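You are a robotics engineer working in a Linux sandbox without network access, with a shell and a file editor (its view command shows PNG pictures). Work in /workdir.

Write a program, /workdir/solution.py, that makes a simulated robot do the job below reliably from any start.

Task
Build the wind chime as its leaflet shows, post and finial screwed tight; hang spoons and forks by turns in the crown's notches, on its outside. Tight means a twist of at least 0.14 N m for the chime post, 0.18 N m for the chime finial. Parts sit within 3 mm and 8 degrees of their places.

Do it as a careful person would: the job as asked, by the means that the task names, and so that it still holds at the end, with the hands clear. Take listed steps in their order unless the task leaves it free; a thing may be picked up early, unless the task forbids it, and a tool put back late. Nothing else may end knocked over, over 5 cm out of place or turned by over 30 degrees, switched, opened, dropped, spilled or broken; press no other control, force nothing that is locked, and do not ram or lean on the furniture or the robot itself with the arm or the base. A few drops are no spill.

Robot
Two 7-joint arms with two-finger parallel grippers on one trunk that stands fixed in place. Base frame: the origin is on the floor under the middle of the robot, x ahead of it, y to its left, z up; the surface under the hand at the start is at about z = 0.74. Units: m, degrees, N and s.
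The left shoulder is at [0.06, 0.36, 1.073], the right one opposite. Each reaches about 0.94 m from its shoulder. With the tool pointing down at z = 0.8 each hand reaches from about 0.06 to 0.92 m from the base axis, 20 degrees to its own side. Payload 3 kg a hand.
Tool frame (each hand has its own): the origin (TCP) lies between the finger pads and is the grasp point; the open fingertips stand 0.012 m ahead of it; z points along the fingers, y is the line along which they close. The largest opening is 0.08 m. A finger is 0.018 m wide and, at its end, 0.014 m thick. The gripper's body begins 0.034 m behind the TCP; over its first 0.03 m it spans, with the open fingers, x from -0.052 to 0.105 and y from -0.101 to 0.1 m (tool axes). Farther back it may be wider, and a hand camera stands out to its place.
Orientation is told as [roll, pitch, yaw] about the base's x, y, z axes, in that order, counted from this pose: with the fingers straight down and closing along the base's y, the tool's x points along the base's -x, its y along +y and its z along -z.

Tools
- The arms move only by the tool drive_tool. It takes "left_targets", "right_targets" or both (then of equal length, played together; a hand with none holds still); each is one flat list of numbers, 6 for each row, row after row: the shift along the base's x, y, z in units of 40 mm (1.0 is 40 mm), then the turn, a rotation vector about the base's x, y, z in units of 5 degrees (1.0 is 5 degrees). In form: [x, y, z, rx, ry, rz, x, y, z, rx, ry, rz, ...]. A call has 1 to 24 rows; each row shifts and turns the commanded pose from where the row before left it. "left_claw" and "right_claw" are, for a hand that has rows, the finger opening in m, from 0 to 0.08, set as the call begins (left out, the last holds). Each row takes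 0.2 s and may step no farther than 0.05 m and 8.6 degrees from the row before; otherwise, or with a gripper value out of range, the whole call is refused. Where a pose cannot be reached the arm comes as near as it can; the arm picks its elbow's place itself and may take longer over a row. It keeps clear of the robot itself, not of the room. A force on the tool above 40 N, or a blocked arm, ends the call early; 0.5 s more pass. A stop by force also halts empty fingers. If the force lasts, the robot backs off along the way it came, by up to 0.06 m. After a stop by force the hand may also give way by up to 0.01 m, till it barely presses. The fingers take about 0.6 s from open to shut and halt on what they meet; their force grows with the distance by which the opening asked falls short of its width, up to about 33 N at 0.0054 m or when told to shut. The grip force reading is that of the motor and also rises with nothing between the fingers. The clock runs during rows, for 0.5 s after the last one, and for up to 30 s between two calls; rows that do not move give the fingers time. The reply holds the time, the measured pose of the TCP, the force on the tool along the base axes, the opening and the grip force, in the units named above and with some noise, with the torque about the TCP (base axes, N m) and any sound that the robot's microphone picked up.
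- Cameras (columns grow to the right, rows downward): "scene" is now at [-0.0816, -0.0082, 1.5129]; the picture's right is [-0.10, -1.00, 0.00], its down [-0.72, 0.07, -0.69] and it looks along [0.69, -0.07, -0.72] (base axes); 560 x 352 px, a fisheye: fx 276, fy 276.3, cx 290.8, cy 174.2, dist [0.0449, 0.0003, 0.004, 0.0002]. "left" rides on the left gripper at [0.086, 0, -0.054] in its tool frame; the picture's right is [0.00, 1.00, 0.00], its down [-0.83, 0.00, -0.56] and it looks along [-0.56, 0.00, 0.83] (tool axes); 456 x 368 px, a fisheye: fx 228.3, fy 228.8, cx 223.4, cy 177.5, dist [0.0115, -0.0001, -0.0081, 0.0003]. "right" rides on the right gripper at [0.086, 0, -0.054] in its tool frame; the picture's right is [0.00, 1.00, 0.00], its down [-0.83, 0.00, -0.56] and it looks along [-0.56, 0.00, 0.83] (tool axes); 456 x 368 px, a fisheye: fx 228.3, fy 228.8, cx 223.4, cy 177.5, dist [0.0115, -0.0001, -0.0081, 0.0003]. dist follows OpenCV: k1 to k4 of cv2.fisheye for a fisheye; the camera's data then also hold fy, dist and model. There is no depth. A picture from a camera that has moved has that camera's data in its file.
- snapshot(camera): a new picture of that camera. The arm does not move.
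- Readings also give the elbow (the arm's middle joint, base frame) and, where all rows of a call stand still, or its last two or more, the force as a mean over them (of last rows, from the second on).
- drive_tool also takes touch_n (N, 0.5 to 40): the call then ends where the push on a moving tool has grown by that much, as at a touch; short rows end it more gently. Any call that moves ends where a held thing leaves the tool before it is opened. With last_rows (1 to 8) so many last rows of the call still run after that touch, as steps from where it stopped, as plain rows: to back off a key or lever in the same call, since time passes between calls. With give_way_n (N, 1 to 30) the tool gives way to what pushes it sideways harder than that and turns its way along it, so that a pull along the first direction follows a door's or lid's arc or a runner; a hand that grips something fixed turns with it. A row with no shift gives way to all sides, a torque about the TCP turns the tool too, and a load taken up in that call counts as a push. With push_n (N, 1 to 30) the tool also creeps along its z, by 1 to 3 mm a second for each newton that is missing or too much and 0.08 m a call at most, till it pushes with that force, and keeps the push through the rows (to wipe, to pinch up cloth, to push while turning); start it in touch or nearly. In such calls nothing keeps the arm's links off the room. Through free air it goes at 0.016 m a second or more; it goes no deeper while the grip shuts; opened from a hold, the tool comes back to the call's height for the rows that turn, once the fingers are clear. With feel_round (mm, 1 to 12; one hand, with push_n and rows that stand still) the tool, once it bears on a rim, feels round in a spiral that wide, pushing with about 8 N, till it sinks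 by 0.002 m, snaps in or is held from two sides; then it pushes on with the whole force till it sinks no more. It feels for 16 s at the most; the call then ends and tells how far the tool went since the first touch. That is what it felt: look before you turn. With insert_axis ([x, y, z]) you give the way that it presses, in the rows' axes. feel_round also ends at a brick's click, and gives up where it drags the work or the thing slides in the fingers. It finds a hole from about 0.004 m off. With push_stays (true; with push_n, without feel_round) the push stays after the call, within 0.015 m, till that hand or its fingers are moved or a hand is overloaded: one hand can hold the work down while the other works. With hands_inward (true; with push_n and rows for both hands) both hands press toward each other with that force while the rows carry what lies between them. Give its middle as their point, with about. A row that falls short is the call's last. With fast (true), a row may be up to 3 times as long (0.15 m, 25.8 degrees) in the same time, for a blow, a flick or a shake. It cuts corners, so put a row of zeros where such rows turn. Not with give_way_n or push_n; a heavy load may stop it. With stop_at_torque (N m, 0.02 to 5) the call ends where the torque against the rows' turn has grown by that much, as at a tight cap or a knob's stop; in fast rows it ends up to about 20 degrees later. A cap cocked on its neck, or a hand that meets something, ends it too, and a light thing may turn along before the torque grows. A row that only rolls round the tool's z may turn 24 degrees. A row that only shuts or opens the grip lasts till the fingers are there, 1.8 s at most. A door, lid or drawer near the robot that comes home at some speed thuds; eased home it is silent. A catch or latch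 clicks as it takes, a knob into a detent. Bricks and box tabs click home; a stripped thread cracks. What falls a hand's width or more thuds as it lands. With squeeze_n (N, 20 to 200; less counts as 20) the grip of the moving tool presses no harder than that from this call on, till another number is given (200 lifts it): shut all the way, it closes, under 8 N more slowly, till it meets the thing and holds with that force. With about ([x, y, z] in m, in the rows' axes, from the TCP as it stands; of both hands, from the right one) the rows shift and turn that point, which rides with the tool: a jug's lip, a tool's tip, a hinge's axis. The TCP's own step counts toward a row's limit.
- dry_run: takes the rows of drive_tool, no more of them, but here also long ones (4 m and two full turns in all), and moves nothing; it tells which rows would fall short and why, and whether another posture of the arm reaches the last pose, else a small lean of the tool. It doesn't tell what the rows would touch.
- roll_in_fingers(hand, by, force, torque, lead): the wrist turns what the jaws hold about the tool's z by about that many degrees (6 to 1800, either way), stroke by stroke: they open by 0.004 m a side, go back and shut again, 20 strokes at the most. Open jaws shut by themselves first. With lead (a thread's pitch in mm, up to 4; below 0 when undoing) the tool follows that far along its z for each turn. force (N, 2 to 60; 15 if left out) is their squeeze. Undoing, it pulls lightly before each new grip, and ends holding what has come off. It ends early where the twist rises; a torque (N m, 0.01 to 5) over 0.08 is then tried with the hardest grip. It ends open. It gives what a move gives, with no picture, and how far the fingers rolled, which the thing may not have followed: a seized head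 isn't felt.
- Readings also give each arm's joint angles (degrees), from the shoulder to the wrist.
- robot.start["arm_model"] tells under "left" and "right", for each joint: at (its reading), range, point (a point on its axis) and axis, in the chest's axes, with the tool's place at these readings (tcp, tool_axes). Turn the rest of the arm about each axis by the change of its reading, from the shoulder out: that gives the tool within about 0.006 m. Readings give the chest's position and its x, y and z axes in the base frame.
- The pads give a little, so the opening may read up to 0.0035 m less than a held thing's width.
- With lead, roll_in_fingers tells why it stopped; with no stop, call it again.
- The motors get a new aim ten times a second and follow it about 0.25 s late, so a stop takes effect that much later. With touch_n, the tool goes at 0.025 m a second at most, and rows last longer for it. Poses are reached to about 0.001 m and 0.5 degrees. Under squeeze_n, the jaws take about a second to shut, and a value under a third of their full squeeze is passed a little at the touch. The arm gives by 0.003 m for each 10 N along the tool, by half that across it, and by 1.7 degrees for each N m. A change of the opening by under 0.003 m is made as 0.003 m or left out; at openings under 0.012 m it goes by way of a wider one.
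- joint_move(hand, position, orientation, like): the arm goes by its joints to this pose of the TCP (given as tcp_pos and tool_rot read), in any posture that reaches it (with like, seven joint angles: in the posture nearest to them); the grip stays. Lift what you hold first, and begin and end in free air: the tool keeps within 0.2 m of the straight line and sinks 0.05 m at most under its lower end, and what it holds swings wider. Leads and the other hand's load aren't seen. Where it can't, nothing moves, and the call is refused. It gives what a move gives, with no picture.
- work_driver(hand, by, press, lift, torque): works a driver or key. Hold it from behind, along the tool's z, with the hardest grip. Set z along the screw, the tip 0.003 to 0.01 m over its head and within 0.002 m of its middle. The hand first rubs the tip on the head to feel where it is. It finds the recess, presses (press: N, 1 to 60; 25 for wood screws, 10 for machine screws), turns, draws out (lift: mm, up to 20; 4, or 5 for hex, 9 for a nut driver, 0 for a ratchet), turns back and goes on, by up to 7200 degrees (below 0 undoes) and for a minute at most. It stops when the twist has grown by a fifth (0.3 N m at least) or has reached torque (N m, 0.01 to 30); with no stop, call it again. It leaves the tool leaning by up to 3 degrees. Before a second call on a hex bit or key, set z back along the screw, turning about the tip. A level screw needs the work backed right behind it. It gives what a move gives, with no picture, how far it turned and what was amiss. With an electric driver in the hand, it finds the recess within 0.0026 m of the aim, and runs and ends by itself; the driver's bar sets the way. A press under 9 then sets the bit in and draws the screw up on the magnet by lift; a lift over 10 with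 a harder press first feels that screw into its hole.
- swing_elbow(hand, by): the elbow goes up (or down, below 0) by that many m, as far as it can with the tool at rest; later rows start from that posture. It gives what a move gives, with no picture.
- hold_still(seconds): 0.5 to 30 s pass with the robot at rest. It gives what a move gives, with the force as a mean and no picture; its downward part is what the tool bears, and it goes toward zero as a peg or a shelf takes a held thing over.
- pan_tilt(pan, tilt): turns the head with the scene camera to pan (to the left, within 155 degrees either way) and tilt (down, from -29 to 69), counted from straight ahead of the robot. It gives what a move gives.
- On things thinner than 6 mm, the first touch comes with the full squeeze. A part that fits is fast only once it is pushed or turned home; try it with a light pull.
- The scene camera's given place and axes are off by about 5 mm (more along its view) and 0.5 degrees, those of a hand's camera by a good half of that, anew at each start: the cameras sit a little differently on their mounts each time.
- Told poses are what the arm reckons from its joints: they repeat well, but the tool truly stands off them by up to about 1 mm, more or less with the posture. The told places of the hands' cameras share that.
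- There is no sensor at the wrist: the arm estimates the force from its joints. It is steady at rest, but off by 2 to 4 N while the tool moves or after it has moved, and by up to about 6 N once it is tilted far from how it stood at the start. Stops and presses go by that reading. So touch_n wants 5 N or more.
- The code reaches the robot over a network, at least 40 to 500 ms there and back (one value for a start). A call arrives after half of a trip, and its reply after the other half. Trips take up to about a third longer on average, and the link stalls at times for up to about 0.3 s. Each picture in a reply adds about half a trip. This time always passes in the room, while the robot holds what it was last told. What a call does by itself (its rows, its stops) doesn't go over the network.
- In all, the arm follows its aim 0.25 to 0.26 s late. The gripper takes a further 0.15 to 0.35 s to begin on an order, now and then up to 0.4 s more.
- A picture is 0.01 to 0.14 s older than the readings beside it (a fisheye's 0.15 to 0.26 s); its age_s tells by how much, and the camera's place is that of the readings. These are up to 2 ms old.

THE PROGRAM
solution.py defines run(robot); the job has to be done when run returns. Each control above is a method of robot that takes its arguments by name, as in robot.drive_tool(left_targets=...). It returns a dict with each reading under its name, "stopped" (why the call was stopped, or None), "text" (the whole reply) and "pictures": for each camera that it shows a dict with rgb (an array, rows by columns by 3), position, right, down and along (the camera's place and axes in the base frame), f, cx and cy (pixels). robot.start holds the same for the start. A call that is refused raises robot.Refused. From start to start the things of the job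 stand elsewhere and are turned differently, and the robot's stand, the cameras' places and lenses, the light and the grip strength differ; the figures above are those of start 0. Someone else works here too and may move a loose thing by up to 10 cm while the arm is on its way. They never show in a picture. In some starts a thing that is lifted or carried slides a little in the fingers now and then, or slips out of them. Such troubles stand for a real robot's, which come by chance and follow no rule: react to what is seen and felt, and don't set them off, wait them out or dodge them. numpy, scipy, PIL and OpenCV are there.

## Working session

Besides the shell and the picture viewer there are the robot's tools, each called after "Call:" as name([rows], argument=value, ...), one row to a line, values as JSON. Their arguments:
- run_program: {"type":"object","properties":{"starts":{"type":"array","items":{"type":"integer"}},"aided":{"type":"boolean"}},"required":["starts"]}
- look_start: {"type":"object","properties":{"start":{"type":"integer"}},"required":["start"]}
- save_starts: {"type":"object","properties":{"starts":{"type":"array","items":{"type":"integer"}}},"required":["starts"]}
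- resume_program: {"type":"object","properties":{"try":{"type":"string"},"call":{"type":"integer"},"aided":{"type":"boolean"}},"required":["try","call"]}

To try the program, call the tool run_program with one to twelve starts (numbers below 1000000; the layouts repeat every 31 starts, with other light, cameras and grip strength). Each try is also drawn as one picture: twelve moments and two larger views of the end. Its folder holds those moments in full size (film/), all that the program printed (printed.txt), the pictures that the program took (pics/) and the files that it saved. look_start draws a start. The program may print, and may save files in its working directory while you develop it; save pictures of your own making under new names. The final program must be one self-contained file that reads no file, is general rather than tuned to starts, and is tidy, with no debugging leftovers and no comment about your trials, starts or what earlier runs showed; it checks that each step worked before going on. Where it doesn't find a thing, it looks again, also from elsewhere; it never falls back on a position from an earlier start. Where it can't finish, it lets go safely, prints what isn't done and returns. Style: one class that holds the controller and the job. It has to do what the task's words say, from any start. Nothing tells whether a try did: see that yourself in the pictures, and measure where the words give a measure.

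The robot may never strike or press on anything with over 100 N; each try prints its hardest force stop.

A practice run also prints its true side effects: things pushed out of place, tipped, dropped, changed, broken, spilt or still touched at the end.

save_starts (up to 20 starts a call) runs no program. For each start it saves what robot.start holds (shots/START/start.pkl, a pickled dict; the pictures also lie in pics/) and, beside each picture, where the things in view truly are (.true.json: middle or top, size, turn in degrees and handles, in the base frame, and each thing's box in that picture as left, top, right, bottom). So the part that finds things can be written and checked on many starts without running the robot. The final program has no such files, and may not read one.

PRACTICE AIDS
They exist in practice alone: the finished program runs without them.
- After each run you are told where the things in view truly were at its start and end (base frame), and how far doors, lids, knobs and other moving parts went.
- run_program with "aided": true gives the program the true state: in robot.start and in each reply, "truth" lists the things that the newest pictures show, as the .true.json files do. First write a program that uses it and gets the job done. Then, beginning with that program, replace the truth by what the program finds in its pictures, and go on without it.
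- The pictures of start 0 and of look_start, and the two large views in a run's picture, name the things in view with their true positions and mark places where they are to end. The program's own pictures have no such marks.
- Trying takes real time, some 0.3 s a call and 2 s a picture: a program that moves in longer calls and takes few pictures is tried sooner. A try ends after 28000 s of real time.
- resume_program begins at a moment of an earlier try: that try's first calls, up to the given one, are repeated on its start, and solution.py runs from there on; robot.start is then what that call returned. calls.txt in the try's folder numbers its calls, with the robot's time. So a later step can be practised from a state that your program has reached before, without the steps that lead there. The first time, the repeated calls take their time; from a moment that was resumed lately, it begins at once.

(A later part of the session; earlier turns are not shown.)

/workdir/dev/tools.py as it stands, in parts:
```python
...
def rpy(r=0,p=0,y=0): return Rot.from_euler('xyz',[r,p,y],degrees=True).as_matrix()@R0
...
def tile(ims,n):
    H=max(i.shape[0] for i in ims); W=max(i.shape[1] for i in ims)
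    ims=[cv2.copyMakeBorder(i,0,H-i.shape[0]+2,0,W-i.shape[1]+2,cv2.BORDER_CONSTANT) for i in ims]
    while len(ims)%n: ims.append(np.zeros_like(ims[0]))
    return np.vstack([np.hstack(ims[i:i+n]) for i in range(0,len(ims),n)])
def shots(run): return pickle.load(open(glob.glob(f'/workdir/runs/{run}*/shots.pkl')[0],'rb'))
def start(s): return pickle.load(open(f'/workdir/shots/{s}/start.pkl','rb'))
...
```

View /workdir/tmp/a.png

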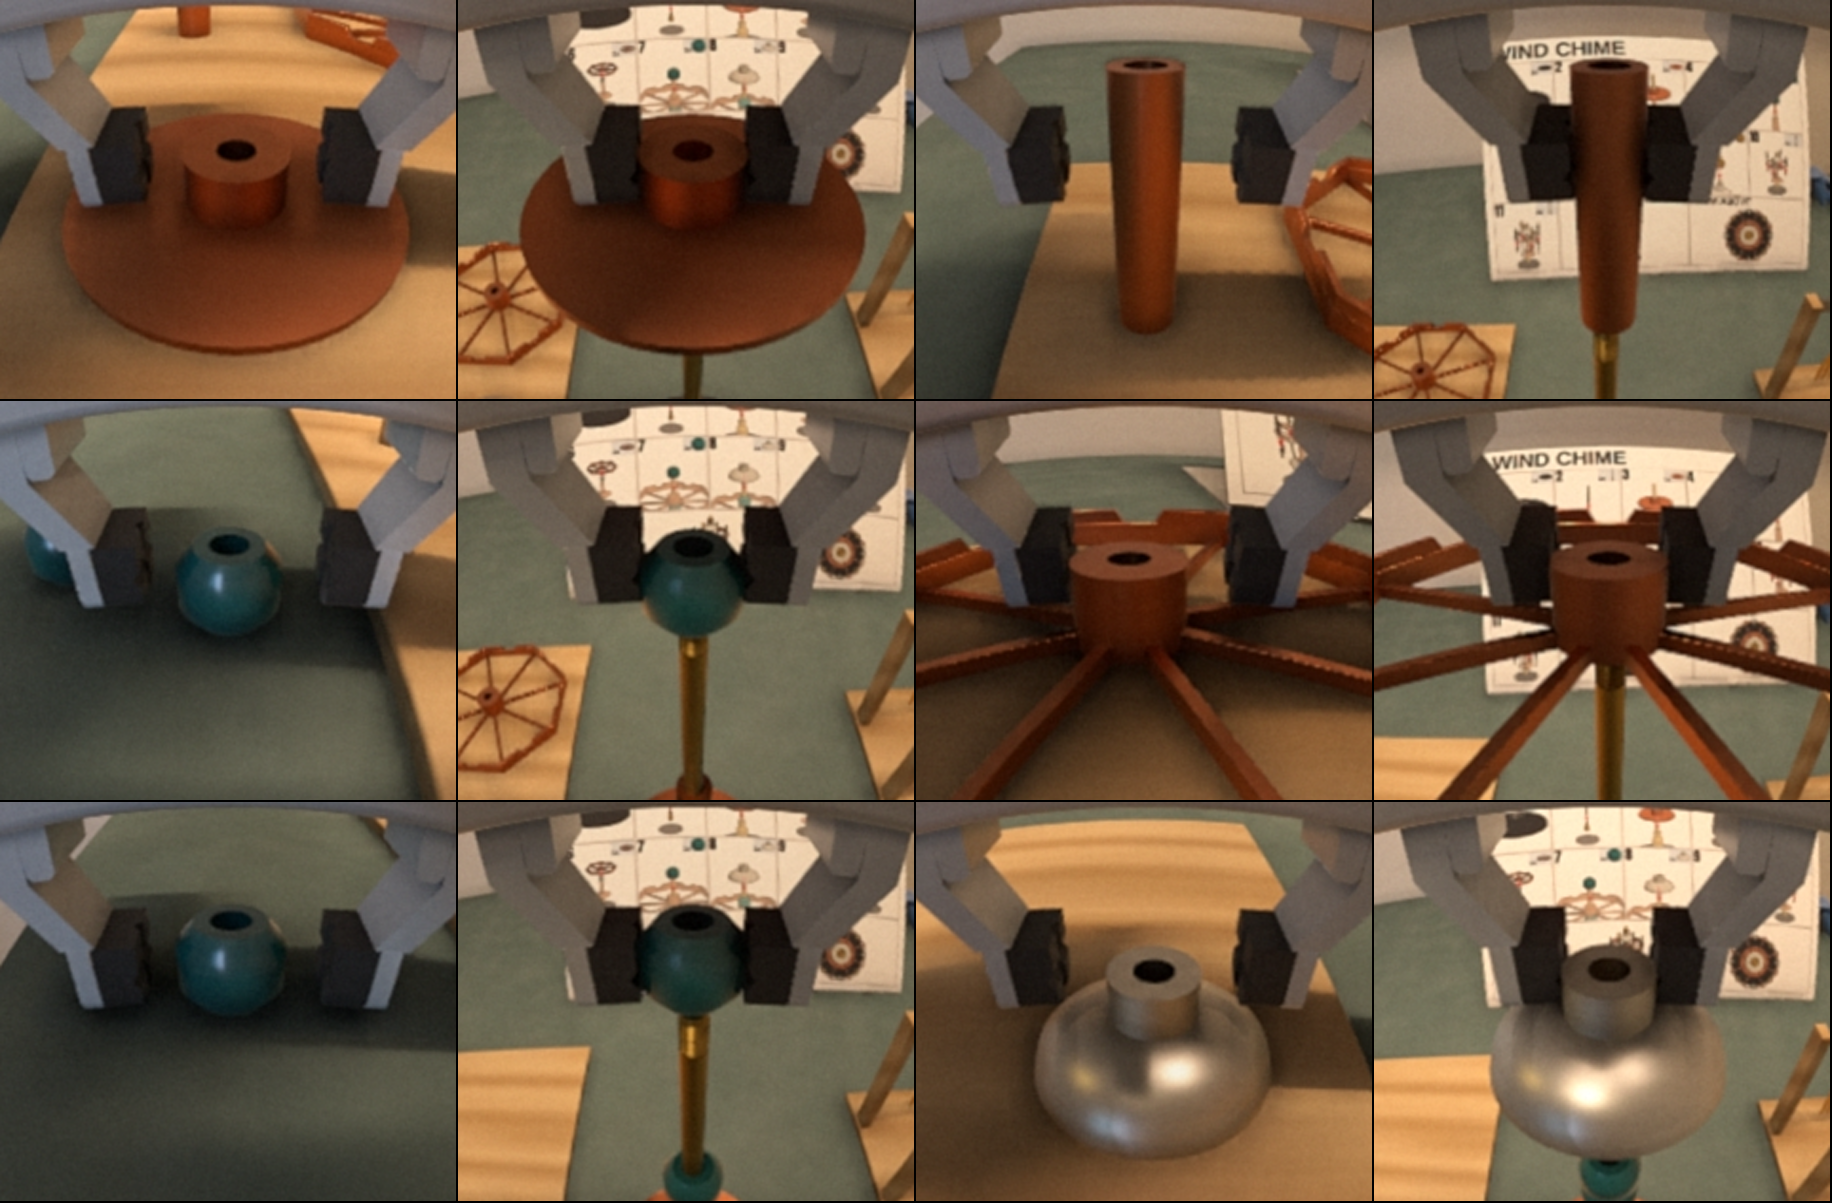

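```bash
cd /workdir && cat dev/e3.py dev/e4.py | head -70; python3 -c "
import sys; sys.path.insert(0,'dev')
from tools import *
for r in ['004','005','006','007','008','009']:
    try: S=shots(r)
    except Exception as e: print(r,e); continue
    print(r,[(t,c[0],np.round(p['position'],2).tolist()) for t,c,p,_ in S if t!='tr'])
p=S[0][2]; print({k:v for k,v in p.items() if k!='rgb'})
for s in (0,1,2):
    st=start(s); p=st['pictures']['left']; R=rpy(*st['left_tool_rot']); print((np.array(p['position'])-st['left_tcp_pos'])@R, np.round(np.array([p['right'],p['down'],p['along']])@R,4).tolist(),p['f'],p['cx'],p['cy'])
"
```

```text
def run(robot):
    b=Bot(robot)
    def go(h,p=None,R=None,tag='',**k):
        r=b.move(h,p,R,**k); b.brief(h,tag); return r
    # hand from the side
    go('left',[0.55,0.12,1.0],rpy())
    go('right',[0.55,-0.12,1.02],rpy(0,-55,90),hold=1); b.snap('right','hand')
    go('left',[0.55,0.05,1.0],rpy(0,0,0),claw=0.02,hold=3); b.snap('right','hand'); b.snap('left','fing')
    go('left',[0.55,0.05,1.0],rpy(0,0,-90),hold=1); b.snap('right','hand')
    go('left',[0.55,0.3,1.05],rpy(0,0,0),claw=0.08)
    go('right',[0.718,-0.135,0.85],rpy(),claw=0.03)
    go('right',[0.718,-0.135,0.7755],rpy(),hold=2)
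    go('right',claw=0.0,hold=4,tag='grip')
    print(robot.hold_still(seconds=1)['right_wrist_force'])
    go('right',[0.718,-0.135,0.79],step=0.004,hold=3,tag='lift'); b.snap('right','foot')
    r=robot.hold_still(seconds=1); print(r['right_wrist_force'],r['truth'][0])
    r=go('right',[0.64,-0.1,0.79],step=0.01,hold=3,tag='carry'); b.snap('right','foot')
    r=go('right',[0.64,-0.1,0.7755],step=0.004,hold=3,tag='down')
    r=go('right',claw=0.03,hold=4); print(r['truth'][0]); b.snap('right','foot')
    go('right',[0.64,-0.1,0.85]); go('right',[0.5,-0.3,1.05])
    # post
    go('left',[0.80,0.215,1.02],rpy(0,-20,0),claw=0.04)
    go('left',[0.845,0.215,0.963],rpy(0,-20,0),hold=2,step=0.02); b.snap('left','post')
    go('left',claw=0.0,hold=4,tag='grip'); b.snap('left','post')
    go('left',[0.845,0.215,1.0],step=0.01,hold=3,tag='lift'); b.snap('left','post')
    b.save()
def run(robot):
    b=Bot(robot); go=b.go; L='left'
    go(L,[0.845,0.215,1.06],rpy(0,-20,0))
    go(L,[0.73,-0.06,1.06],step=0.02)
    go(L,[0.73,-0.06,0.965],step=0.02)
    go(L,[0.73,-0.06,0.95],step=0.002,touch_n=5,tag='setdown')
    go(L,claw=0.03,hold=3); b.tr(L,'post')
    go(L,[0.73,-0.06,0.958],rpy(0,0,0),hold=1); b.snap(L,'posttop')
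    go(L,claw=0.0,hold=3,tag='grip')
    go(L,[0.73,-0.06,1.01],step=0.02); go(L,[0.64,-0.1,1.01],step=0.02,hold=1);b.snap(L,'post')
    go('right',[0.62,-0.22,0.83],rpy(0,-30,80),claw=0.08,hold=1); b.snap('right','side')
    go(L,[0.64,-0.1,0.996],step=0.01,hold=2,tag='above'); b.snap('right','side')
    go(L,[0.64,-0.1,0.980],step=0.001,touch_n=5,tag='touch'); b.snap('right','side'); b.tr(L,'post','foot')
    go(L,hold=3,push_n=8,feel_round=4,tag='feel'); b.cmd[L]=b.pose(L); b.snap('right','side')
    b.call('roll_in_fingers',L,by=720,force=15,lead=1.25,torque=0.25); b.tr('right','post','foot')
    b.save()
004 [('l0', 'r', [0.62, -0.1, 1.08]), ('l', 'r', [0.76, -0.07, 1.06]), ('l', 'r', [0.73, -0.07, 0.99]), ('l', 'r', [0.76, -0.18, 1.06]), ('l', 'r', [0.73, -0.18, 0.99]), ('l', 'r', [0.76, -0.29, 1.06]), ('l', 'r', [0.73, -0.29, 0.99])]
005 [('leaf', 'r', [0.87, -0.29, 0.99]), ('leaf', 'r', [0.86, -0.17, 0.99]), ('leaf', 'r', [0.83, -0.05, 0.99]), ('leaf', 'r', [0.83, -0.05, 0.89]), ('leaf', 'r', [0.86, -0.17, 0.89]), ('leaf', 'r', [0.82, -0.14, 0.86]), ('foot', 'r', [0.63, -0.13, 0.85]), ('foot', 'r', [0.59, -0.14, 0.83]), ('rack', 'r', [0.62, -0.35, 0.98]), ('rack', 'r', [0.56, -0.35, 0.9]), ('rack', 'r', [0.57, -0.35, 1.05]), ('rack', 'r', [0.7, -0.18, 1.0]), ('rack', 'r', [0.7, -0.17, 0.95]), ('rack', 'r', [0.78, -0.19, 0.95]), ('rack', 'r', [0.51, -0.4, 1.15]), ('all', 'l', [0.51, 0.15, 1.01]), ('finial', 'l', [0.49, 0.08, 0.86]), ('dome', 'l', [0.58, 0.07, 0.86]), ('dome', 'l', [0.54, 0.07, 0.82]), ('crown', 'l', [0.7, 0.11, 0.85]), ('crown', 'l', [0.67, 0.12, 0.83]), ('x', 'l', [0.55, 0.12, 0.89]), ('disc', 'l', [0.56, 0.2, 0.86]), ('disc', 'l', [0.52, 0.2, 0.82]), ('bead', 'l', [0.56, 0.28, 0.84]), ('tube', 'l', [0.62, 0.22, 0.85]), ('post', 'l', [0.65, 0.22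, 0.88]), ('post', 'l', [0.68, 0.22, 0.96]), ('x', 'l', [0.46, 0.3, 1.11])]
006 [('hand', 'r', [0.55, -0.21, 0.98]), ('hand', 'r', [0.55, -0.21, 0.98]), ('fing', 'l', [0.46, 0.05, 1.06]), ('hand', 'r', [0.55, -0.21, 0.98]), ('foot', 'r', [0.63, -0.14, 0.84]), ('foot', 'r', [0.55, -0.1, 0.84]), ('foot', 'r', [0.55, -0.1, 0.83]), ('post', 'l', [0.75, 0.22, 0.99]), ('post', 'l', [0.75, 0.22, 0.99]), ('post', 'l', [0.75, 0.22, 1.02])]
007 [('posttop', 'l', [0.64, -0.06, 1.01]), ('post', 'l', [0.55, -0.1, 1.07]), ('side', 'r', [0.6, -0.32, 0.85]), ('side', 'r', [0.6, -0.32, 0.85]), ('side', 'r', [0.6, -0.32, 0.85]), ('side', 'r', [0.6, -0.32, 0.85])]
008 [('side', 'r', [0.43, -0.1, 0.82])]
009 [('disc0', 'l', [0.64, 0.02, 0.82]), ('disc1', 'l', [0.64, 0.01, 0.82]), ('disc2', 'l', [0.64, -0.2, 1.07]), ('disc3', 'l', [0.64, -0.2, 1.03])]
{'position': array([ 0.7249, -0.1001,  1.0377]), 'right': array([-0.0209, -0.9998, -0.0033]), 'down': array([-0.8316,  0.0155,  0.5552]), 'along': array([-0.555 ,  0.0144, -0.8317]), 'f': 228.3, 'cx': 223.4, 'cy': 177.5, 'fy': 228.8, 'dist': array([ 0.0115, -0.0001, -0.0081,  0.0003]), 'model': 'fisheye', 'age_s': 0.18}
[ 0.085798    0.00095042 -0.05505034] [[0.0006, 1.0, -0.0026], [-0.8261, -0.0009, -0.5634], [-0.5634, 0.0025, 0.8262]] 228.3 223.4 177.5
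[ 0.0862  0.0012 -0.0554] [[-0.0003, 1.0, -0.0003], [-0.8268, -0.0004, -0.5626], [-0.5626, 0.0001, 0.8268]] 228.3 223.4 177.5
[ 0.08680247 -0.00050725 -0.05505255] [[0.0007, 1.0, -0.0009], [-0.8278, 0.0001, -0.5611], [-0.5611, 0.0011, 0.8278]] 228.3 223.4 177.5
```

```bash
cd /workdir && python3 -c "
import sys; sys.path.insert(0,'dev')
from tools import *
np.set_printoptions(precision=4,suppress=True,linewidth=200)
for s in range(0,12,2):
    S=pickle.load(open(f'runs/014_start{s}/shots.pkl','rb'))
    for h in ('left','right'):
        M=[]
        for t,c,p,r in S:
            if c!=h: continue
            rd=r['read']; R=rpy(*rd[h+'_tool_rot']); M.append(np.r_[(p['position']-rd[h+'_tcp_pos'])@R*1000,p['along']@R,p['right']@R])
        M=np.array(M); print(s,h,M.mean(0),M.std(0)[:4],p['f'],p['fy'],p['cx'],p['cy'],p['dist'])
print(np.array([p['right'],p['down'],p['along']])@np.array([p['right'],p['down'],p['along']]).T)
print(S[0][3].keys()); print(rd['text'])
"
```

```text
0 left [ 85.8711   0.89   -54.9952  -0.5629   0.0019   0.8266   0.0009   1.      -0.0016] [0.7854 0.3048 0.2393 0.0014] 228.3 228.8 223.4 177.5 [ 0.0115 -0.0001 -0.0081  0.0003]
0 right [ 86.5132   0.2476 -54.4334  -0.5623   0.0023   0.8269   0.0011   1.      -0.002 ] [0.2331 0.5228 0.2719 0.001 ] 228.3 228.8 223.4 177.5 [ 0.0115 -0.0001 -0.0081  0.0003]
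2 left [ 87.0156  -0.2936 -54.9248  -0.5615   0.0003   0.8275   0.0001   1.      -0.0003] [0.527  0.5994 0.167  0.0004] 228.3 228.8 223.4 177.5 [ 0.0115 -0.0001 -0.0081  0.0003]
2 right [ 85.9809  -0.2273 -54.4295  -0.5612   0.       0.8277   0.0003   1.       0.0001] [0.2993 0.3327 0.2057 0.0005] 228.3 228.8 223.4 177.5 [ 0.0115 -0.0001 -0.0081  0.0003]
4 left [ 86.3645   0.4969 -55.069   -0.5622  -0.0016   0.827    0.0001   1.       0.002 ] [0.5386 0.1237 0.1923 0.0013] 228.3 228.8 223.4 177.5 [ 0.0115 -0.0001 -0.0081  0.0003]
4 right [ 86.4929  -0.0449 -54.1749  -0.5622  -0.0012   0.827    0.0003   1.       0.0016] [0.1497 0.4174 0.1601 0.0011] 228.3 228.8 223.4 177.5 [ 0.0115 -0.0001 -0.0081  0.0003]
6 left [ 87.0102  -0.2081 -54.7904  -0.5617   0.0002   0.8273   0.0001   1.      -0.0002] [0.3652 0.4831 0.2766 0.0003] 228.3 228.8 223.4 177.5 [ 0.0115 -0.0001 -0.0081  0.0003]
6 right [ 85.9713  -0.3821 -54.4551  -0.5617   0.0004   0.8273   0.0003   1.      -0.0003] [0.4343 0.2516 0.2043 0.0005] 228.3 228.8 223.4 177.5 [ 0.0115 -0.0001 -0.0081  0.0003]
8 left [ 85.3241  -0.2142 -55.1867  -0.5621   0.0001   0.8271   0.0011   1.       0.0007] [0.4288 0.8136 0.2547 0.0007] 228.3 228.8 223.4 177.5 [ 0.0115 -0.0001 -0.0081  0.0003]
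8 right [ 86.1556   0.4299 -54.4551  -0.5616   0.0001   0.8274   0.0012   1.       0.0007] [0.3745 0.3728 0.1438 0.0003] 228.3 228.8 223.4 177.5 [ 0.0115 -0.0001 -0.0081  0.0003]
10 left [ 87.2175  -0.0139 -55.1695  -0.5622   0.0006   0.827    0.0002   1.      -0.0006] [0.3258 0.8416 0.2429 0.0008] 228.3 228.8 223.4 177.5 [ 0.0115 -0.0001 -0.0081  0.0003]
10 right [ 86.2069  -0.3104 -54.4039  -0.562    0.0001   0.8272  -0.0004   1.      -0.0004] [0.4998 0.378  0.1794 0.0006] 228.3 228.8 223.4 177.5 [ 0.0115 -0.0001 -0.0081  0.0003]
[[ 1.     -0.      0.    ]
 [-0.      1.     -0.    ]
 [ 0.     -0.      1.0001]]
dict_keys(['stopped', 'text', 'taken', 'truth', 'read'])
t: 22.2
left_tcp_pos: [0.5604, 0.2001, 0.9203]
left_tool_rot: [-0.2, -20.1, -0.2]
left_wrist_force: [1.0, -0.9, -1.1]
left_mean force: [0.5, -1.9, -0.73]
left_ft_torque: [0.21, 0.12, -0.08]
left_width: 0.0
left_grip_force: 31.5
left_joint angles: [7.6, 5.7, 7.9, 143.6, -27.1, 12.6, 40.7]
left_elbow: [0.1698, 0.3339, 1.3792]
right_tcp_pos: [0.4998, -0.3005, 0.9802]
right_tool_rot: [-0.2, -20.1, -0.1]
right_wrist_force: [-1.5, -0.2, -1.0]
right_mean force: [-0.98, -0.68, -0.96]
right_ft_torque: [0.01, -0.18, -0.06]
right_width: 0.0
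right_grip_force: 30.4
right_joint angles: [23.5, -16.6, -18.3, 157.9, -22.2, 19.2, 24.9]
right_elbow: [0.0561, -0.3902, 1.3982]
left joints allow a turn about the tool's z of: [280.0, -80.0]
right joints allow a turn about the tool's z of: [150.0, -260.0]
chest position: [-0.0, -0.0, 1.0729]
chest axes: [[1.0, -0.0001, 0.0], [0.0001, 1.0, 0.0001], [0.0, -0.0001, 1.0]]
head pan, tilt: [-11.3, 40.6]
```

```bash
cd /workdir && python3 -c "
import sys; sys.path.insert(0,'dev')
from tools import *
np.set_printoptions(precision=2,suppress=True,linewidth=200)
Ls=[([0.50,0.33,1.0],(0,0,0)),([0.50,0.10,0.98],(0,0,0)),([0.66,0.05,1.03],(0,0,60)),([0.62,0.2,1.03],(0,25,0)),([0.68,0.35,1.03],(0,0,-70)),([0.56,0.2,0.92],(0,-20,0))]
A0=np.array([[0,1,0],[-0.8272,0,-0.5619],[-0.5619,0,0.8272]])
for s in (0,8,10):
    S=pickle.load(open(f'runs/014_start{s}/shots.pkl','rb'))
    h='left'; i=0
    for t,c,p,r in S:
        if c!=h: continue
        rd=r['read']; R=rpy(*rd[h+'_tool_rot']); A=np.array([p['right'],p['down'],p['along']]); Rc=A.T@A0
        print(s,t,'tcp-cmd',(np.array(rd[h+'_tcp_pos'])-Ls[i][0])*1000,'cam base',(p['position']-rd[h+'_tcp_pos']-R@[0.0864,0,-0.0545])*1000,'via cam axes',(p['position']-rd[h+'_tcp_pos']-Rc@[0.0864,0,-0.0545])*1000,'rot',Rot.from_matrix(Rc@R.T).as_rotvec(degrees=True),r['taken'] if i==0 else ''); i+=1
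"
```

```text
0 s0 tcp-cmd [-0.2  0.4  0.1] cam base [0.7  0.95 0.45] via cam axes [0.83 1.13 0.64] rot [ 0.12 -0.13  0.04] 
0 s1 tcp-cmd [0.1 0.1 0.5] cam base [0.7  0.94 0.45] via cam axes [0.82 1.11 0.62] rot [ 0.08 -0.12  0.06] 
0 s2 tcp-cmd [0.  0.9 0.1] cam base [0.51 1.4  0.8 ] via cam axes [0.5  1.6  1.06] rot [ 0.17 -0.06  0.05] 
0 s3 tcp-cmd [0.  0.9 1.3] cam base [0.77 1.01 0.29] via cam axes [0.87 1.29 0.34] rot [ 0.14 -0.06  0.08] 
0 s4 tcp-cmd [0.4 1.2 1.1] cam base [0.49 1.35 0.65] via cam axes [0.64 1.52 0.47] rot [ 0.15 -0.06  0.06] 
0 s5 tcp-cmd [0.1 0.6 1.1] cam base [0.77 1.26 0.31] via cam axes [0.79 1.36 0.39] rot [ 0.13 -0.05  0.03] 
8 s0 tcp-cmd [-0.3  0.5 -0.1] cam base [ 1.1  -0.35  0.6 ] via cam axes [ 1.09 -0.27  0.59] rot [-0.04  0.01  0.08] 
8 s1 tcp-cmd [-0.2  0.  -0.1] cam base [ 1.4  -0.35  0.6 ] via cam axes [ 1.36 -0.27  0.55] rot [-0.02  0.03  0.07] 
8 s2 tcp-cmd [-0.6  0.7  0.4] cam base [ 1.57 -0.21  0.65] via cam axes [ 1.43 -0.16  0.62] rot [-0.03 -0.01  0.11] 
8 s3 tcp-cmd [-0.2  1.2  0.1] cam base [ 1.12 -0.38  0.8 ] via cam axes [ 1.17 -0.3   0.84] rot [ 0.01 -0.04  0.06] 
8 s4 tcp-cmd [ 0.1  1.2 -0.1] cam base [ 1.52 -0.35  0.7 ] via cam axes [ 1.51 -0.46  0.86] rot [-0.13  0.04  0.02] 
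8 s5 tcp-cmd [-0.1  1.   0.4] cam base [ 1.59 -0.06  0.96] via cam axes [ 1.59 -0.03  0.94] rot [-0.07  0.01  0.03] 
10 s0 tcp-cmd [-0.1 -0.1  0.1] cam base [-0.9  -0.14  0.7 ] via cam axes [-0.95 -0.07  0.61] rot [ 0.1   0.06 -0.01] 
10 s1 tcp-cmd [0.1 0.  0.2] cam base [-1.   -0.15  0.55] via cam axes [-0.93 -0.08  0.67] rot [ 0.07 -0.07  0.01] 
10 s2 tcp-cmd [0.3 0.5 0. ] cam base [-1.66  0.36  1.05] via cam axes [-1.54  0.42  1.23] rot [ 0.09 -0.07 -0.04] 
10 s3 tcp-cmd [ 0.1  1.1 -0.2] cam base [-1.13 -0.6   0.89] via cam axes [-1.1  -0.39  0.9 ] rot [ 0.1  -0.02  0.05] 
10 s4 tcp-cmd [0.2 1.  0.7] cam base [-1.16  0.04  0.5 ] via cam axes [-1.17  0.05  0.46] rot [0.02 0.02 0.  ] 
10 s5 tcp-cmd [0.4 0.1 0.3] cam base [-0.93  0.26  0.61] via cam axes [-0.94  0.3   0.6 ] rot [-0.01  0.01  0.02] 
```

```bash
mkdir -p /workdir/src && cd /workdir && cat > src/a_head.py <<'E'
"""Builds the wind chime of the leaflet and hangs its spoons and forks."""
import cv2
import numpy as np
from scipy import ndimage
from scipy.spatial.transform import Rotation

MM = 0.001
UP = np.array([0.0, 0.0, 1.0])
FINGERS_DOWN = np.diag([-1.0, 1.0, -1.0])
CAMERA_PLACE = np.array([0.0864, 0.0, -0.0545])
CAMERA_AXES = np.array([[0, 1, 0], [-0.8272, 0, -0.5619], [-0.5619, 0, 0.8272]])


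# ---------------------------------------------------------------- geometry

def unit(v):
    return v / (np.linalg.norm(v, axis=-1, keepdims=True) + 1e-12)


def turn(axis, degrees):
    return cv2.Rodrigues(np.asarray(axis, float) * np.radians(degrees))[0]


def rotation_vector(matrix):
    return Rotation.from_matrix(matrix).as_rotvec(degrees=True)


def heading(degrees):
    return np.array([np.cos(np.radians(degrees)), np.sin(np.radians(degrees)), 0.0])


def bearing(v):
    return np.degrees(np.arctan2(v[1], v[0]))


def wrap(degrees, period=360):
    return (degrees + period / 2) % period - period / 2


def at_height(point, z):
    return np.array([point[0], point[1], z])


def apart(a, b):
    return float(np.hypot(a[0] - b[0], a[1] - b[1]))


def stance(yaw=0.0, lean=0.0):
    """Tool axes with the camera looking toward `yaw` and the fingers leaning that way."""
    return turn(UP, yaw) @ turn([0, 1, 0], -lean) @ FINGERS_DOWN
E
cat > src/b_see.py <<'E'


# ---------------------------------------------------------------- pictures

def make_view(picture, tcp, tool, width, mount):
    view = {key: picture[key] for key in ("f", "fy", "cx", "cy", "dist")}
    view["rgb"] = cv2.GaussianBlur(picture["rgb"].astype(np.float32), (0, 0), 0.6)
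    view.update(tcp=tcp, tool=tool, width=width)
    return mount_view(view, mount)


def mount_view(view, mount):
    view["eye"] = view["tcp"] + view["tool"] @ mount[0]
    view["axes"] = mount[1] @ view["tool"].T
    return view


def project(view, points):
    x, y, z = np.moveaxis((points - view["eye"]) @ view["axes"].T, -1, 0)
    r = np.hypot(x, y) + 1e-12
    t = np.arctan2(r, z)
    k, s = view["dist"], np.minimum(t, 1.3) ** 2
    scale = t * (1 + s * (k[0] + s * (k[1] + s * (k[2] + s * k[3])))) / r
    return np.stack([view["cx"] + view["f"] * x * scale, view["cy"] + view["fy"] * y * scale], -1)


def sample(image, pixels):
    """Interpolates a picture at an array of pixels with two leading axes."""
    pixels = pixels.astype(np.float32)
    return cv2.remap(image, pixels[..., 0], pixels[..., 1], cv2.INTER_LINEAR,
                     borderMode=cv2.BORDER_REPLICATE)


def in_sight(view, points):
    """Tells which points are in the picture and not behind the camera's own hand."""
    u, v = np.moveaxis(project(view, points), -1, 0)
    rows, columns = view["rgb"].shape[:2]
    seen = (u > 4) & (u < columns - 5) & (v > 4) & (v < rows - 5)
    seen &= np.hypot(u - view["cx"], v - view["cy"]) < view["f"]
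    eye = (view["eye"] - view["tcp"]) @ view["tool"]
    ray = (points - view["eye"]) @ view["tool"]
    for x in (0.0105, 0.0, -0.0105):
        share = (x - eye[0]) / np.minimum(ray[..., 0], -1e-6)
        y = np.abs(eye[1] + share * ray[..., 1]) - view["width"] / 2
        z = eye[2] + share * ray[..., 2]
        rise = np.clip(-0.007 - z, 0, 1)
        finger = (z < 0.0135) & (y > -0.001 + 0.6 * rise) & (y < 0.016 + np.clip(0.005 - z, 0, 0.018))
        seen &= ~((share < 1) & (finger | (z < -0.027)))
    return seen


# ---------------------------------------------------------------- outlines

def lathe_outline(profile, eye, step):
    """Points and tangents of the creases and contours that `eye` sees of a turned body."""
    r, z = profile.T
    along = unit(np.diff(profile, axis=0))
    normal = np.stack([along[:, 1], -along[:, 0]], 1)
    reach, side = np.hypot(eye[0], eye[1]) + 1e-9, np.arctan2(eye[1], eye[0])
    offset = normal[:, 1] * (eye[2] - z[:-1]) - normal[:, 0] * r[:-1]
    points, tangents = [], []
    for i in range(1, len(r) - 1):
        angle = np.linspace(-np.pi, np.pi, max(10, int(2 * np.pi * r[i] / step)), endpoint=False)
        front = normal[i - 1:i + 1, :1] * reach * np.cos(angle) + offset[i - 1:i + 1, None] > 0
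        sharp = along[i - 1] @ along[i] < 0.75
        angle = side + angle[front.any(0) if sharp else front[0] != front[1]]
        cos, sin = np.cos(angle), np.sin(angle)
        points.append(np.stack([r[i] * cos, r[i] * sin, np.full_like(cos, z[i])], 1))
        tangents.append(np.stack([-sin, cos, 0 * cos], 1))
    for i in np.flatnonzero(np.abs(offset) < normal[:, 0] * reach * np.sign(normal[:, 0])):
        count = int(np.linalg.norm(profile[i + 1] - profile[i]) / step + 0.5)
        rz = profile[i] + np.outer((np.arange(count) + 0.5) / max(count, 1), profile[i + 1] - profile[i])
        for sign in (-1, 1) if along[i, 1] > 0 else ():
            angle = side + sign * np.arccos(-offset[i] / (normal[i, 0] * reach))
            spread = np.array([[np.cos(angle), np.sin(angle), 0], [0, 0, 1]])
            points.append(rz @ spread)
            tangents.append(np.tile(along[i] @ spread, (count, 1)))
    points, tangents = np.vstack(points), np.vstack(tangents)
    clear = ~behind_lathe(profile, points, eye)
    return points[clear], tangents[clear]


def behind_lathe(profile, points, eye):
    top = np.argmax(profile[:, 1])
    r, z = profile[1:top + 1].T
    z = np.maximum.accumulate(z) + np.arange(top) * 1e-7
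    steps = np.geomspace(0.001, 0.15, 28)[:, None, None]
    path = points + steps * unit(eye - points)
    radius = np.interp(path[..., 2], z, r, left=0, right=0)
    return (np.hypot(path[..., 0], path[..., 1]) < radius - 0.0004).any(0)


def wire_outline(wires, eye, step):
    """Points and tangents of straight edges; each shows where one of its two faces does."""
    points, tangents = [np.zeros((0, 3))], [np.zeros((0, 3))]
    for a, b, one, other in wires:
        if max(one @ (eye - a), other @ (eye - a)) > 0:
            count = max(1, int(np.linalg.norm(b - a) / step))
            points.append(a + np.outer((np.arange(count) + 0.5) / count, b - a))
            tangents.append(np.tile(unit(b - a), (count, 1)))
    return np.vstack(points), np.vstack(tangents)


def outline(view, thing):
    """The edges of a thing that a view should show: points, pixels and unit normals."""
    shape, place, axes = thing["shape"], thing["place"], thing["axes"]
    eye = (view["eye"] - place) @ axes
    step = max(2.5 * np.linalg.norm(eye) / view["f"], 0.0008)
    points, tangents = wire_outline(shape.get("wires", ()), eye, step)
    if "profile" in shape:
        clear = ~behind_lathe(shape["profile"], points, eye)
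        more = lathe_outline(shape["profile"], eye, step)
        points, tangents = np.vstack([points[clear], more[0]]), np.vstack([tangents[clear], more[1]])
    points, tangents = place + points @ axes.T, tangents @ axes.T
    seen = in_sight(view, points)
    for other in thing.get("behind", ()):
        local = [(p - other["place"]) @ other["axes"] for p in (points, view["eye"])]
        seen &= ~behind_lathe(other["shape"]["profile"], *local)
    points, tangents = points[seen], tangents[seen]
    pixels = project(view, points)
    return points, pixels, unit(project(view, points + 1e-4 * tangents) - pixels) @ [[0, 1], [-1, 0]]


def edge_strength(view, pixels, normals, offsets):
    """Colour contrast across each edge point, at the given offsets along its normal."""
    across = pixels[:, None] + offsets[:, None] * normals[:, None]
    half, aside = 0.6 * normals[:, None], normals[:, None] @ [[0, 0.8], [-0.8, 0]]
    a, b = (sample(view["rgb"], across + s * half + aside) + sample(view["rgb"], across + s * half - aside)
            for s in (-1, 1))
    return np.linalg.norm(a - b, axis=-1) / np.sqrt(np.linalg.norm(a + b, axis=-1) + 60)


def edge_pull(view, thing, reach):
    """For each edge point: its place, pixels per metre across it, offset to the edge, weight."""
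    points, pixels, normals = outline(view, thing)
    if len(points) < 3:
        return np.zeros((0, 3)), np.zeros((0, 3)), np.zeros(0), np.zeros(0)
    offsets = np.arange(-np.ceil(reach * 2) - 2, np.ceil(reach * 2) + 3) / 2
    strength = edge_strength(view, pixels, normals, offsets)
    left, middle, right = strength[:, :-2], strength[:, 1:-1], strength[:, 2:]
    peak = (middle >= left) & (middle > right)
    where = offsets[1:-1] + 0.25 * (right - left) / np.maximum(2 * middle - left - right, 1e-6)
    merit = peak * middle / (middle + 0.8) * np.clip(1 - (where / (reach + 0.5)) ** 2, 0, 1) ** 2
    best = np.arange(len(points)), merit.argmax(1)
    gain = np.stack([((project(view, points + 1e-4 * e) - pixels) * normals).sum(1) for e in np.eye(3)], 1)
    return points, gain * 1e4, np.where(merit[best] > 0, where[best], 0), merit[best]


def fit(views, things, reaches=(4, 3, 2, 2, 1.5, 1.5), mount=None):
    """Moves the things, and the camera's mount if given, till their outlines lie on the edges.

    A thing's "slack" tells how far it may shift (m) and turn (degrees) along the base axes.
    """
    size = 6 * len(things) + 6
    slack = np.concatenate([t["slack"] for t in things] + [[0.004] * 3 + [0.5] * 3 if mount else [0] * 6])
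    slack = slack * np.tile(np.repeat([1, np.pi / 180], 3), len(things) + 1)
    moved = np.zeros(size)
    for reach in reaches:
        matrix, target = np.eye(size), -moved
        for k, thing in enumerate(things):
            merits = []
            for view in views:
                points, gain, offset, merit = edge_pull(view, thing, reach)
                rows = np.zeros((len(points), size))
                rows[:, 6 * k:6 * k + 6] = np.c_[gain, np.cross(points - thing["place"], gain)]
                rows[:, -6:] = -np.c_[gain @ view["tool"], np.cross(points - view["eye"], gain) @ view["tool"]]
                rows *= slack
                weight = merit * 150 / (len(points) + 50)
                matrix += rows.T @ (rows * weight[:, None])
                target = target + rows.T @ (weight * offset)
                merits.append(merit)
            merits = np.concatenate(merits)
            thing["support"] = float(merits.sum() / max(len(merits), 15))
        change = np.linalg.solve(matrix, target)
        moved += change
        change = (change * slack).reshape(-1, 2, 3)
        for thing, (shift, spin) in zip(things, change):
            thing["place"] = thing["place"] + shift
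            thing["axes"] = cv2.Rodrigues(spin)[0] @ thing["axes"]
        if mount:
            mount[:] = mount[0] + change[-1, 0], mount[1] @ cv2.Rodrigues(change[-1, 1])[0].T
            for view in views:
                mount_view(view, mount)
E
cat > dev/v.py <<'E'
import sys,pickle,glob
sys.path.insert(0,'/workdir/dev')
import tools as T
for f in sorted(glob.glob('/workdir/src/[a-e]_*.py')): exec(compile(open(f).read(),f,'exec'))
np.set_printoptions(precision=4,suppress=True,linewidth=200)
def nominal(): return [CAMERA_PLACE.copy(),CAMERA_AXES.copy()]
def oldview(p,width=0.08,mount=None,read=None,h=None):
    if read: tcp=np.array(read[h+'_tcp_pos']); R=T.rpy(*read[h+'_tool_rot']); width=read[h+'_width']
    else:
        R=Rotation.from_matrix(np.array([p['right'],p['down'],p['along']]).T@CAMERA_AXES).as_matrix(); tcp=p['position']-R@CAMERA_PLACE
    v=make_view(p,tcp,R,width,mount or nominal()); v['raw']=p['rgb']; return v
def overlay(v,things,size=420,pad=8,dots=True,box=None):
    O=[outline(v,t) for t in things]; P=np.vstack([o[1] for o in O])
    if len(P)==0: P=project(v,things[0]['place'])[None]
    c=(P.min(0)+P.max(0))/2; half=(P.max(0)-P.min(0)).max()/2+pad
    if box: c,half=project(v,np.array(box[0],float)),box[1]
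    k=size/2/half; M=np.array([[-k,0,size/2+k*c[0]],[0,-k,size/2+k*c[1]]])
    raw=v['raw'] if 'raw' in v else v['rgb'].astype(np.uint8)
    im=cv2.warpAffine(np.ascontiguousarray(raw[...,::-1]),M,(size,size),flags=cv2.INTER_CUBIC)
    if dots:
        for p in P: cv2.circle(im,tuple(np.round((M@[p[0],p[1],1])*8).astype(int)),8,(255,255,0),-1,cv2.LINE_AA,3)
    return im
def save(ims,n=4,name='a'): cv2.imwrite(f'/workdir/tmp/{name}.png',T.tile(ims,n))
E
python3 -c "
import sys; sys.path.insert(0,'dev')
from tools import *
S=shots('005'); ims=[]
C={'foot':([0.718,-0.135,0.757],0.16),'dome':([0.67,0.065,0.761],0.08),'disc':([0.64,0.195,0.756],0.1),'bead':([0.646,0.282,0.75],0.04),'post':([0.845,0.215,0.78],0.08),'finial':([0.561,0.069,0.753],0.05)}
for t,c,p,r in S:
    if t in C: ims.append(view(p,C[t][0],450,C[t][1]/450,vertical=True))
S=shots('008'); p=[p for t,c,p,r in S if t=='side'][0]; ims.append(view(p,[0.64,-0.1,0.775],450,0.16/450,vertical=True))
S=shots('012'); p=[p for t,c,p,r in S if t=='sock'][0]; ims.append(view(p,[0.639,-0.1,0.785],450,0.08/450,vertical=True))
cv2.imwrite('tmp/a.png',tile(ims,4))
"
```

```text
Traceback (most recent call last):
  File "<string>", line 7, in <module>
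    if t in C: ims.append(view(p,C[t][0],450,C[t][1]/450,vertical=True))
                          ~~~~^^^^^^^^^^^^^^^^^^^^^^^^^^^^^^^^^^^^^^^^^
  File "/workdir/dev/tools.py", line 36, in view
    im=warp(p,c,ex,ey,w,h,res); ticks(im,res,grid); return im
  File "/workdir/dev/tools.py", line 28, in warp
    P=np.asarray(o,float)+u[None,:,None]*np.asarray(ex,float)+v[:,None,None]*np.asarray(ey,float)
      ~~~~~~~~~~~~~~~~~~~~~~~~~~~~~~~~~~~~~~~~~~~~~~~~~~~~~~~^~~~~~~~~~~~~~~~~~~~~~~~~~~~~~~~~~~~
numpy._core._exceptions._ArrayMemoryError: Unable to allocate 35.0 TiB for an array with shape (1265625, 1265625, 3) and data type float64
```

View /workdir/tmp/a.png

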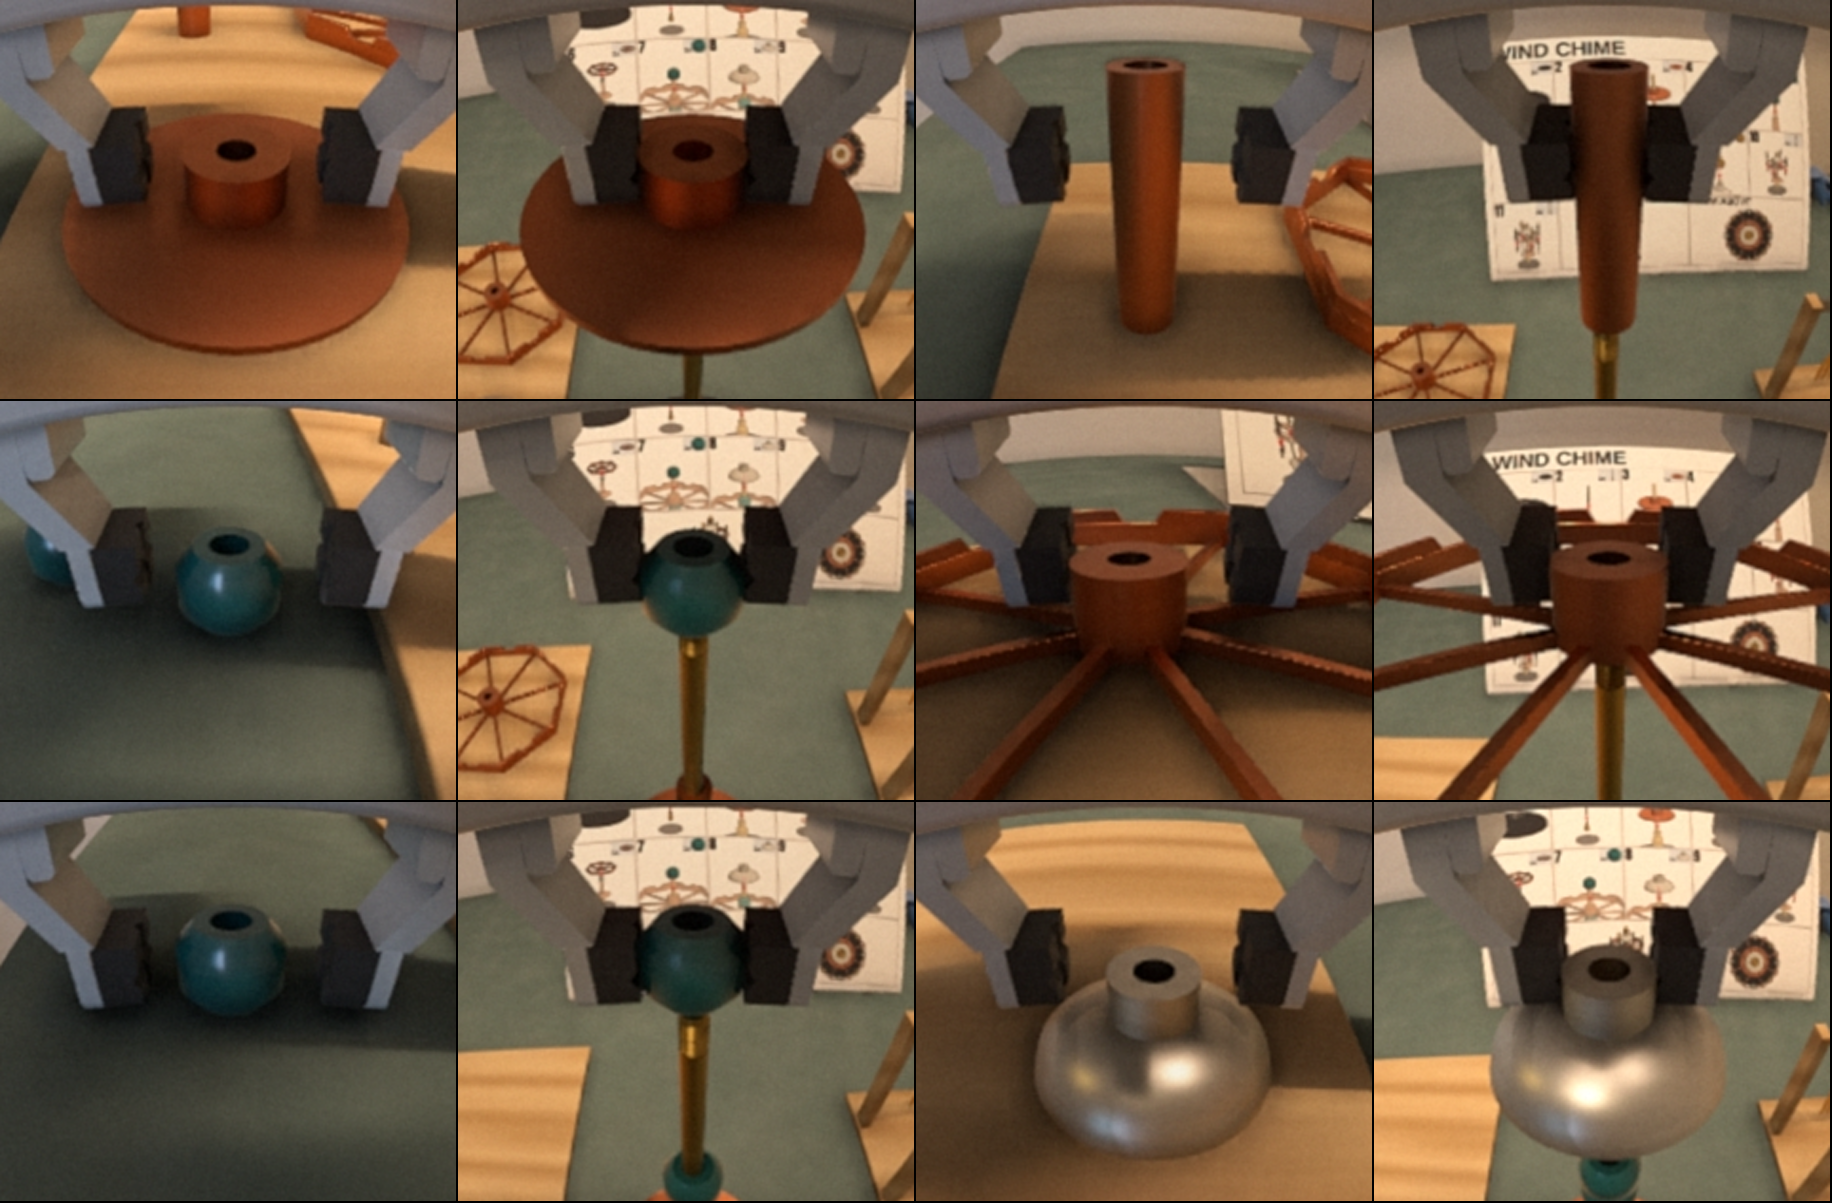

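```bash
cd /workdir && rm tmp/a.png; python3 -c "
import sys; sys.path.insert(0,'dev')
from tools import *
S=shots('005'); ims=[]
C={'foot':([0.718,-0.135,0.757],0.16),'dome':([0.67,0.065,0.761],0.08),'disc':([0.64,0.195,0.756],0.1),'bead':([0.646,0.282,0.75],0.04),'post':([0.845,0.215,0.78],0.08),'finial':([0.561,0.069,0.753],0.05)}
last={}
for t,c,p,r in S:
    if t in C and not (t=='post' and t in last): last[t]=p
for t,p in last.items(): ims.append(view(p,C[t][0],C[t][1],C[t][1]/400,vertical=True))
S=shots('008'); p=[p for t,c,p,r in S if t=='side'][0]; ims.append(view(p,[0.64,-0.1,0.775],0.16,0.16/400,vertical=True))
S=shots('012'); p=[p for t,c,p,r in S if t=='sock'][0]; ims.append(view(p,[0.639,-0.1,0.785],0.08,0.08/400,vertical=True))
cv2.imwrite('tmp/a.png',tile(ims,4))
"
```

```text
(no output)
```

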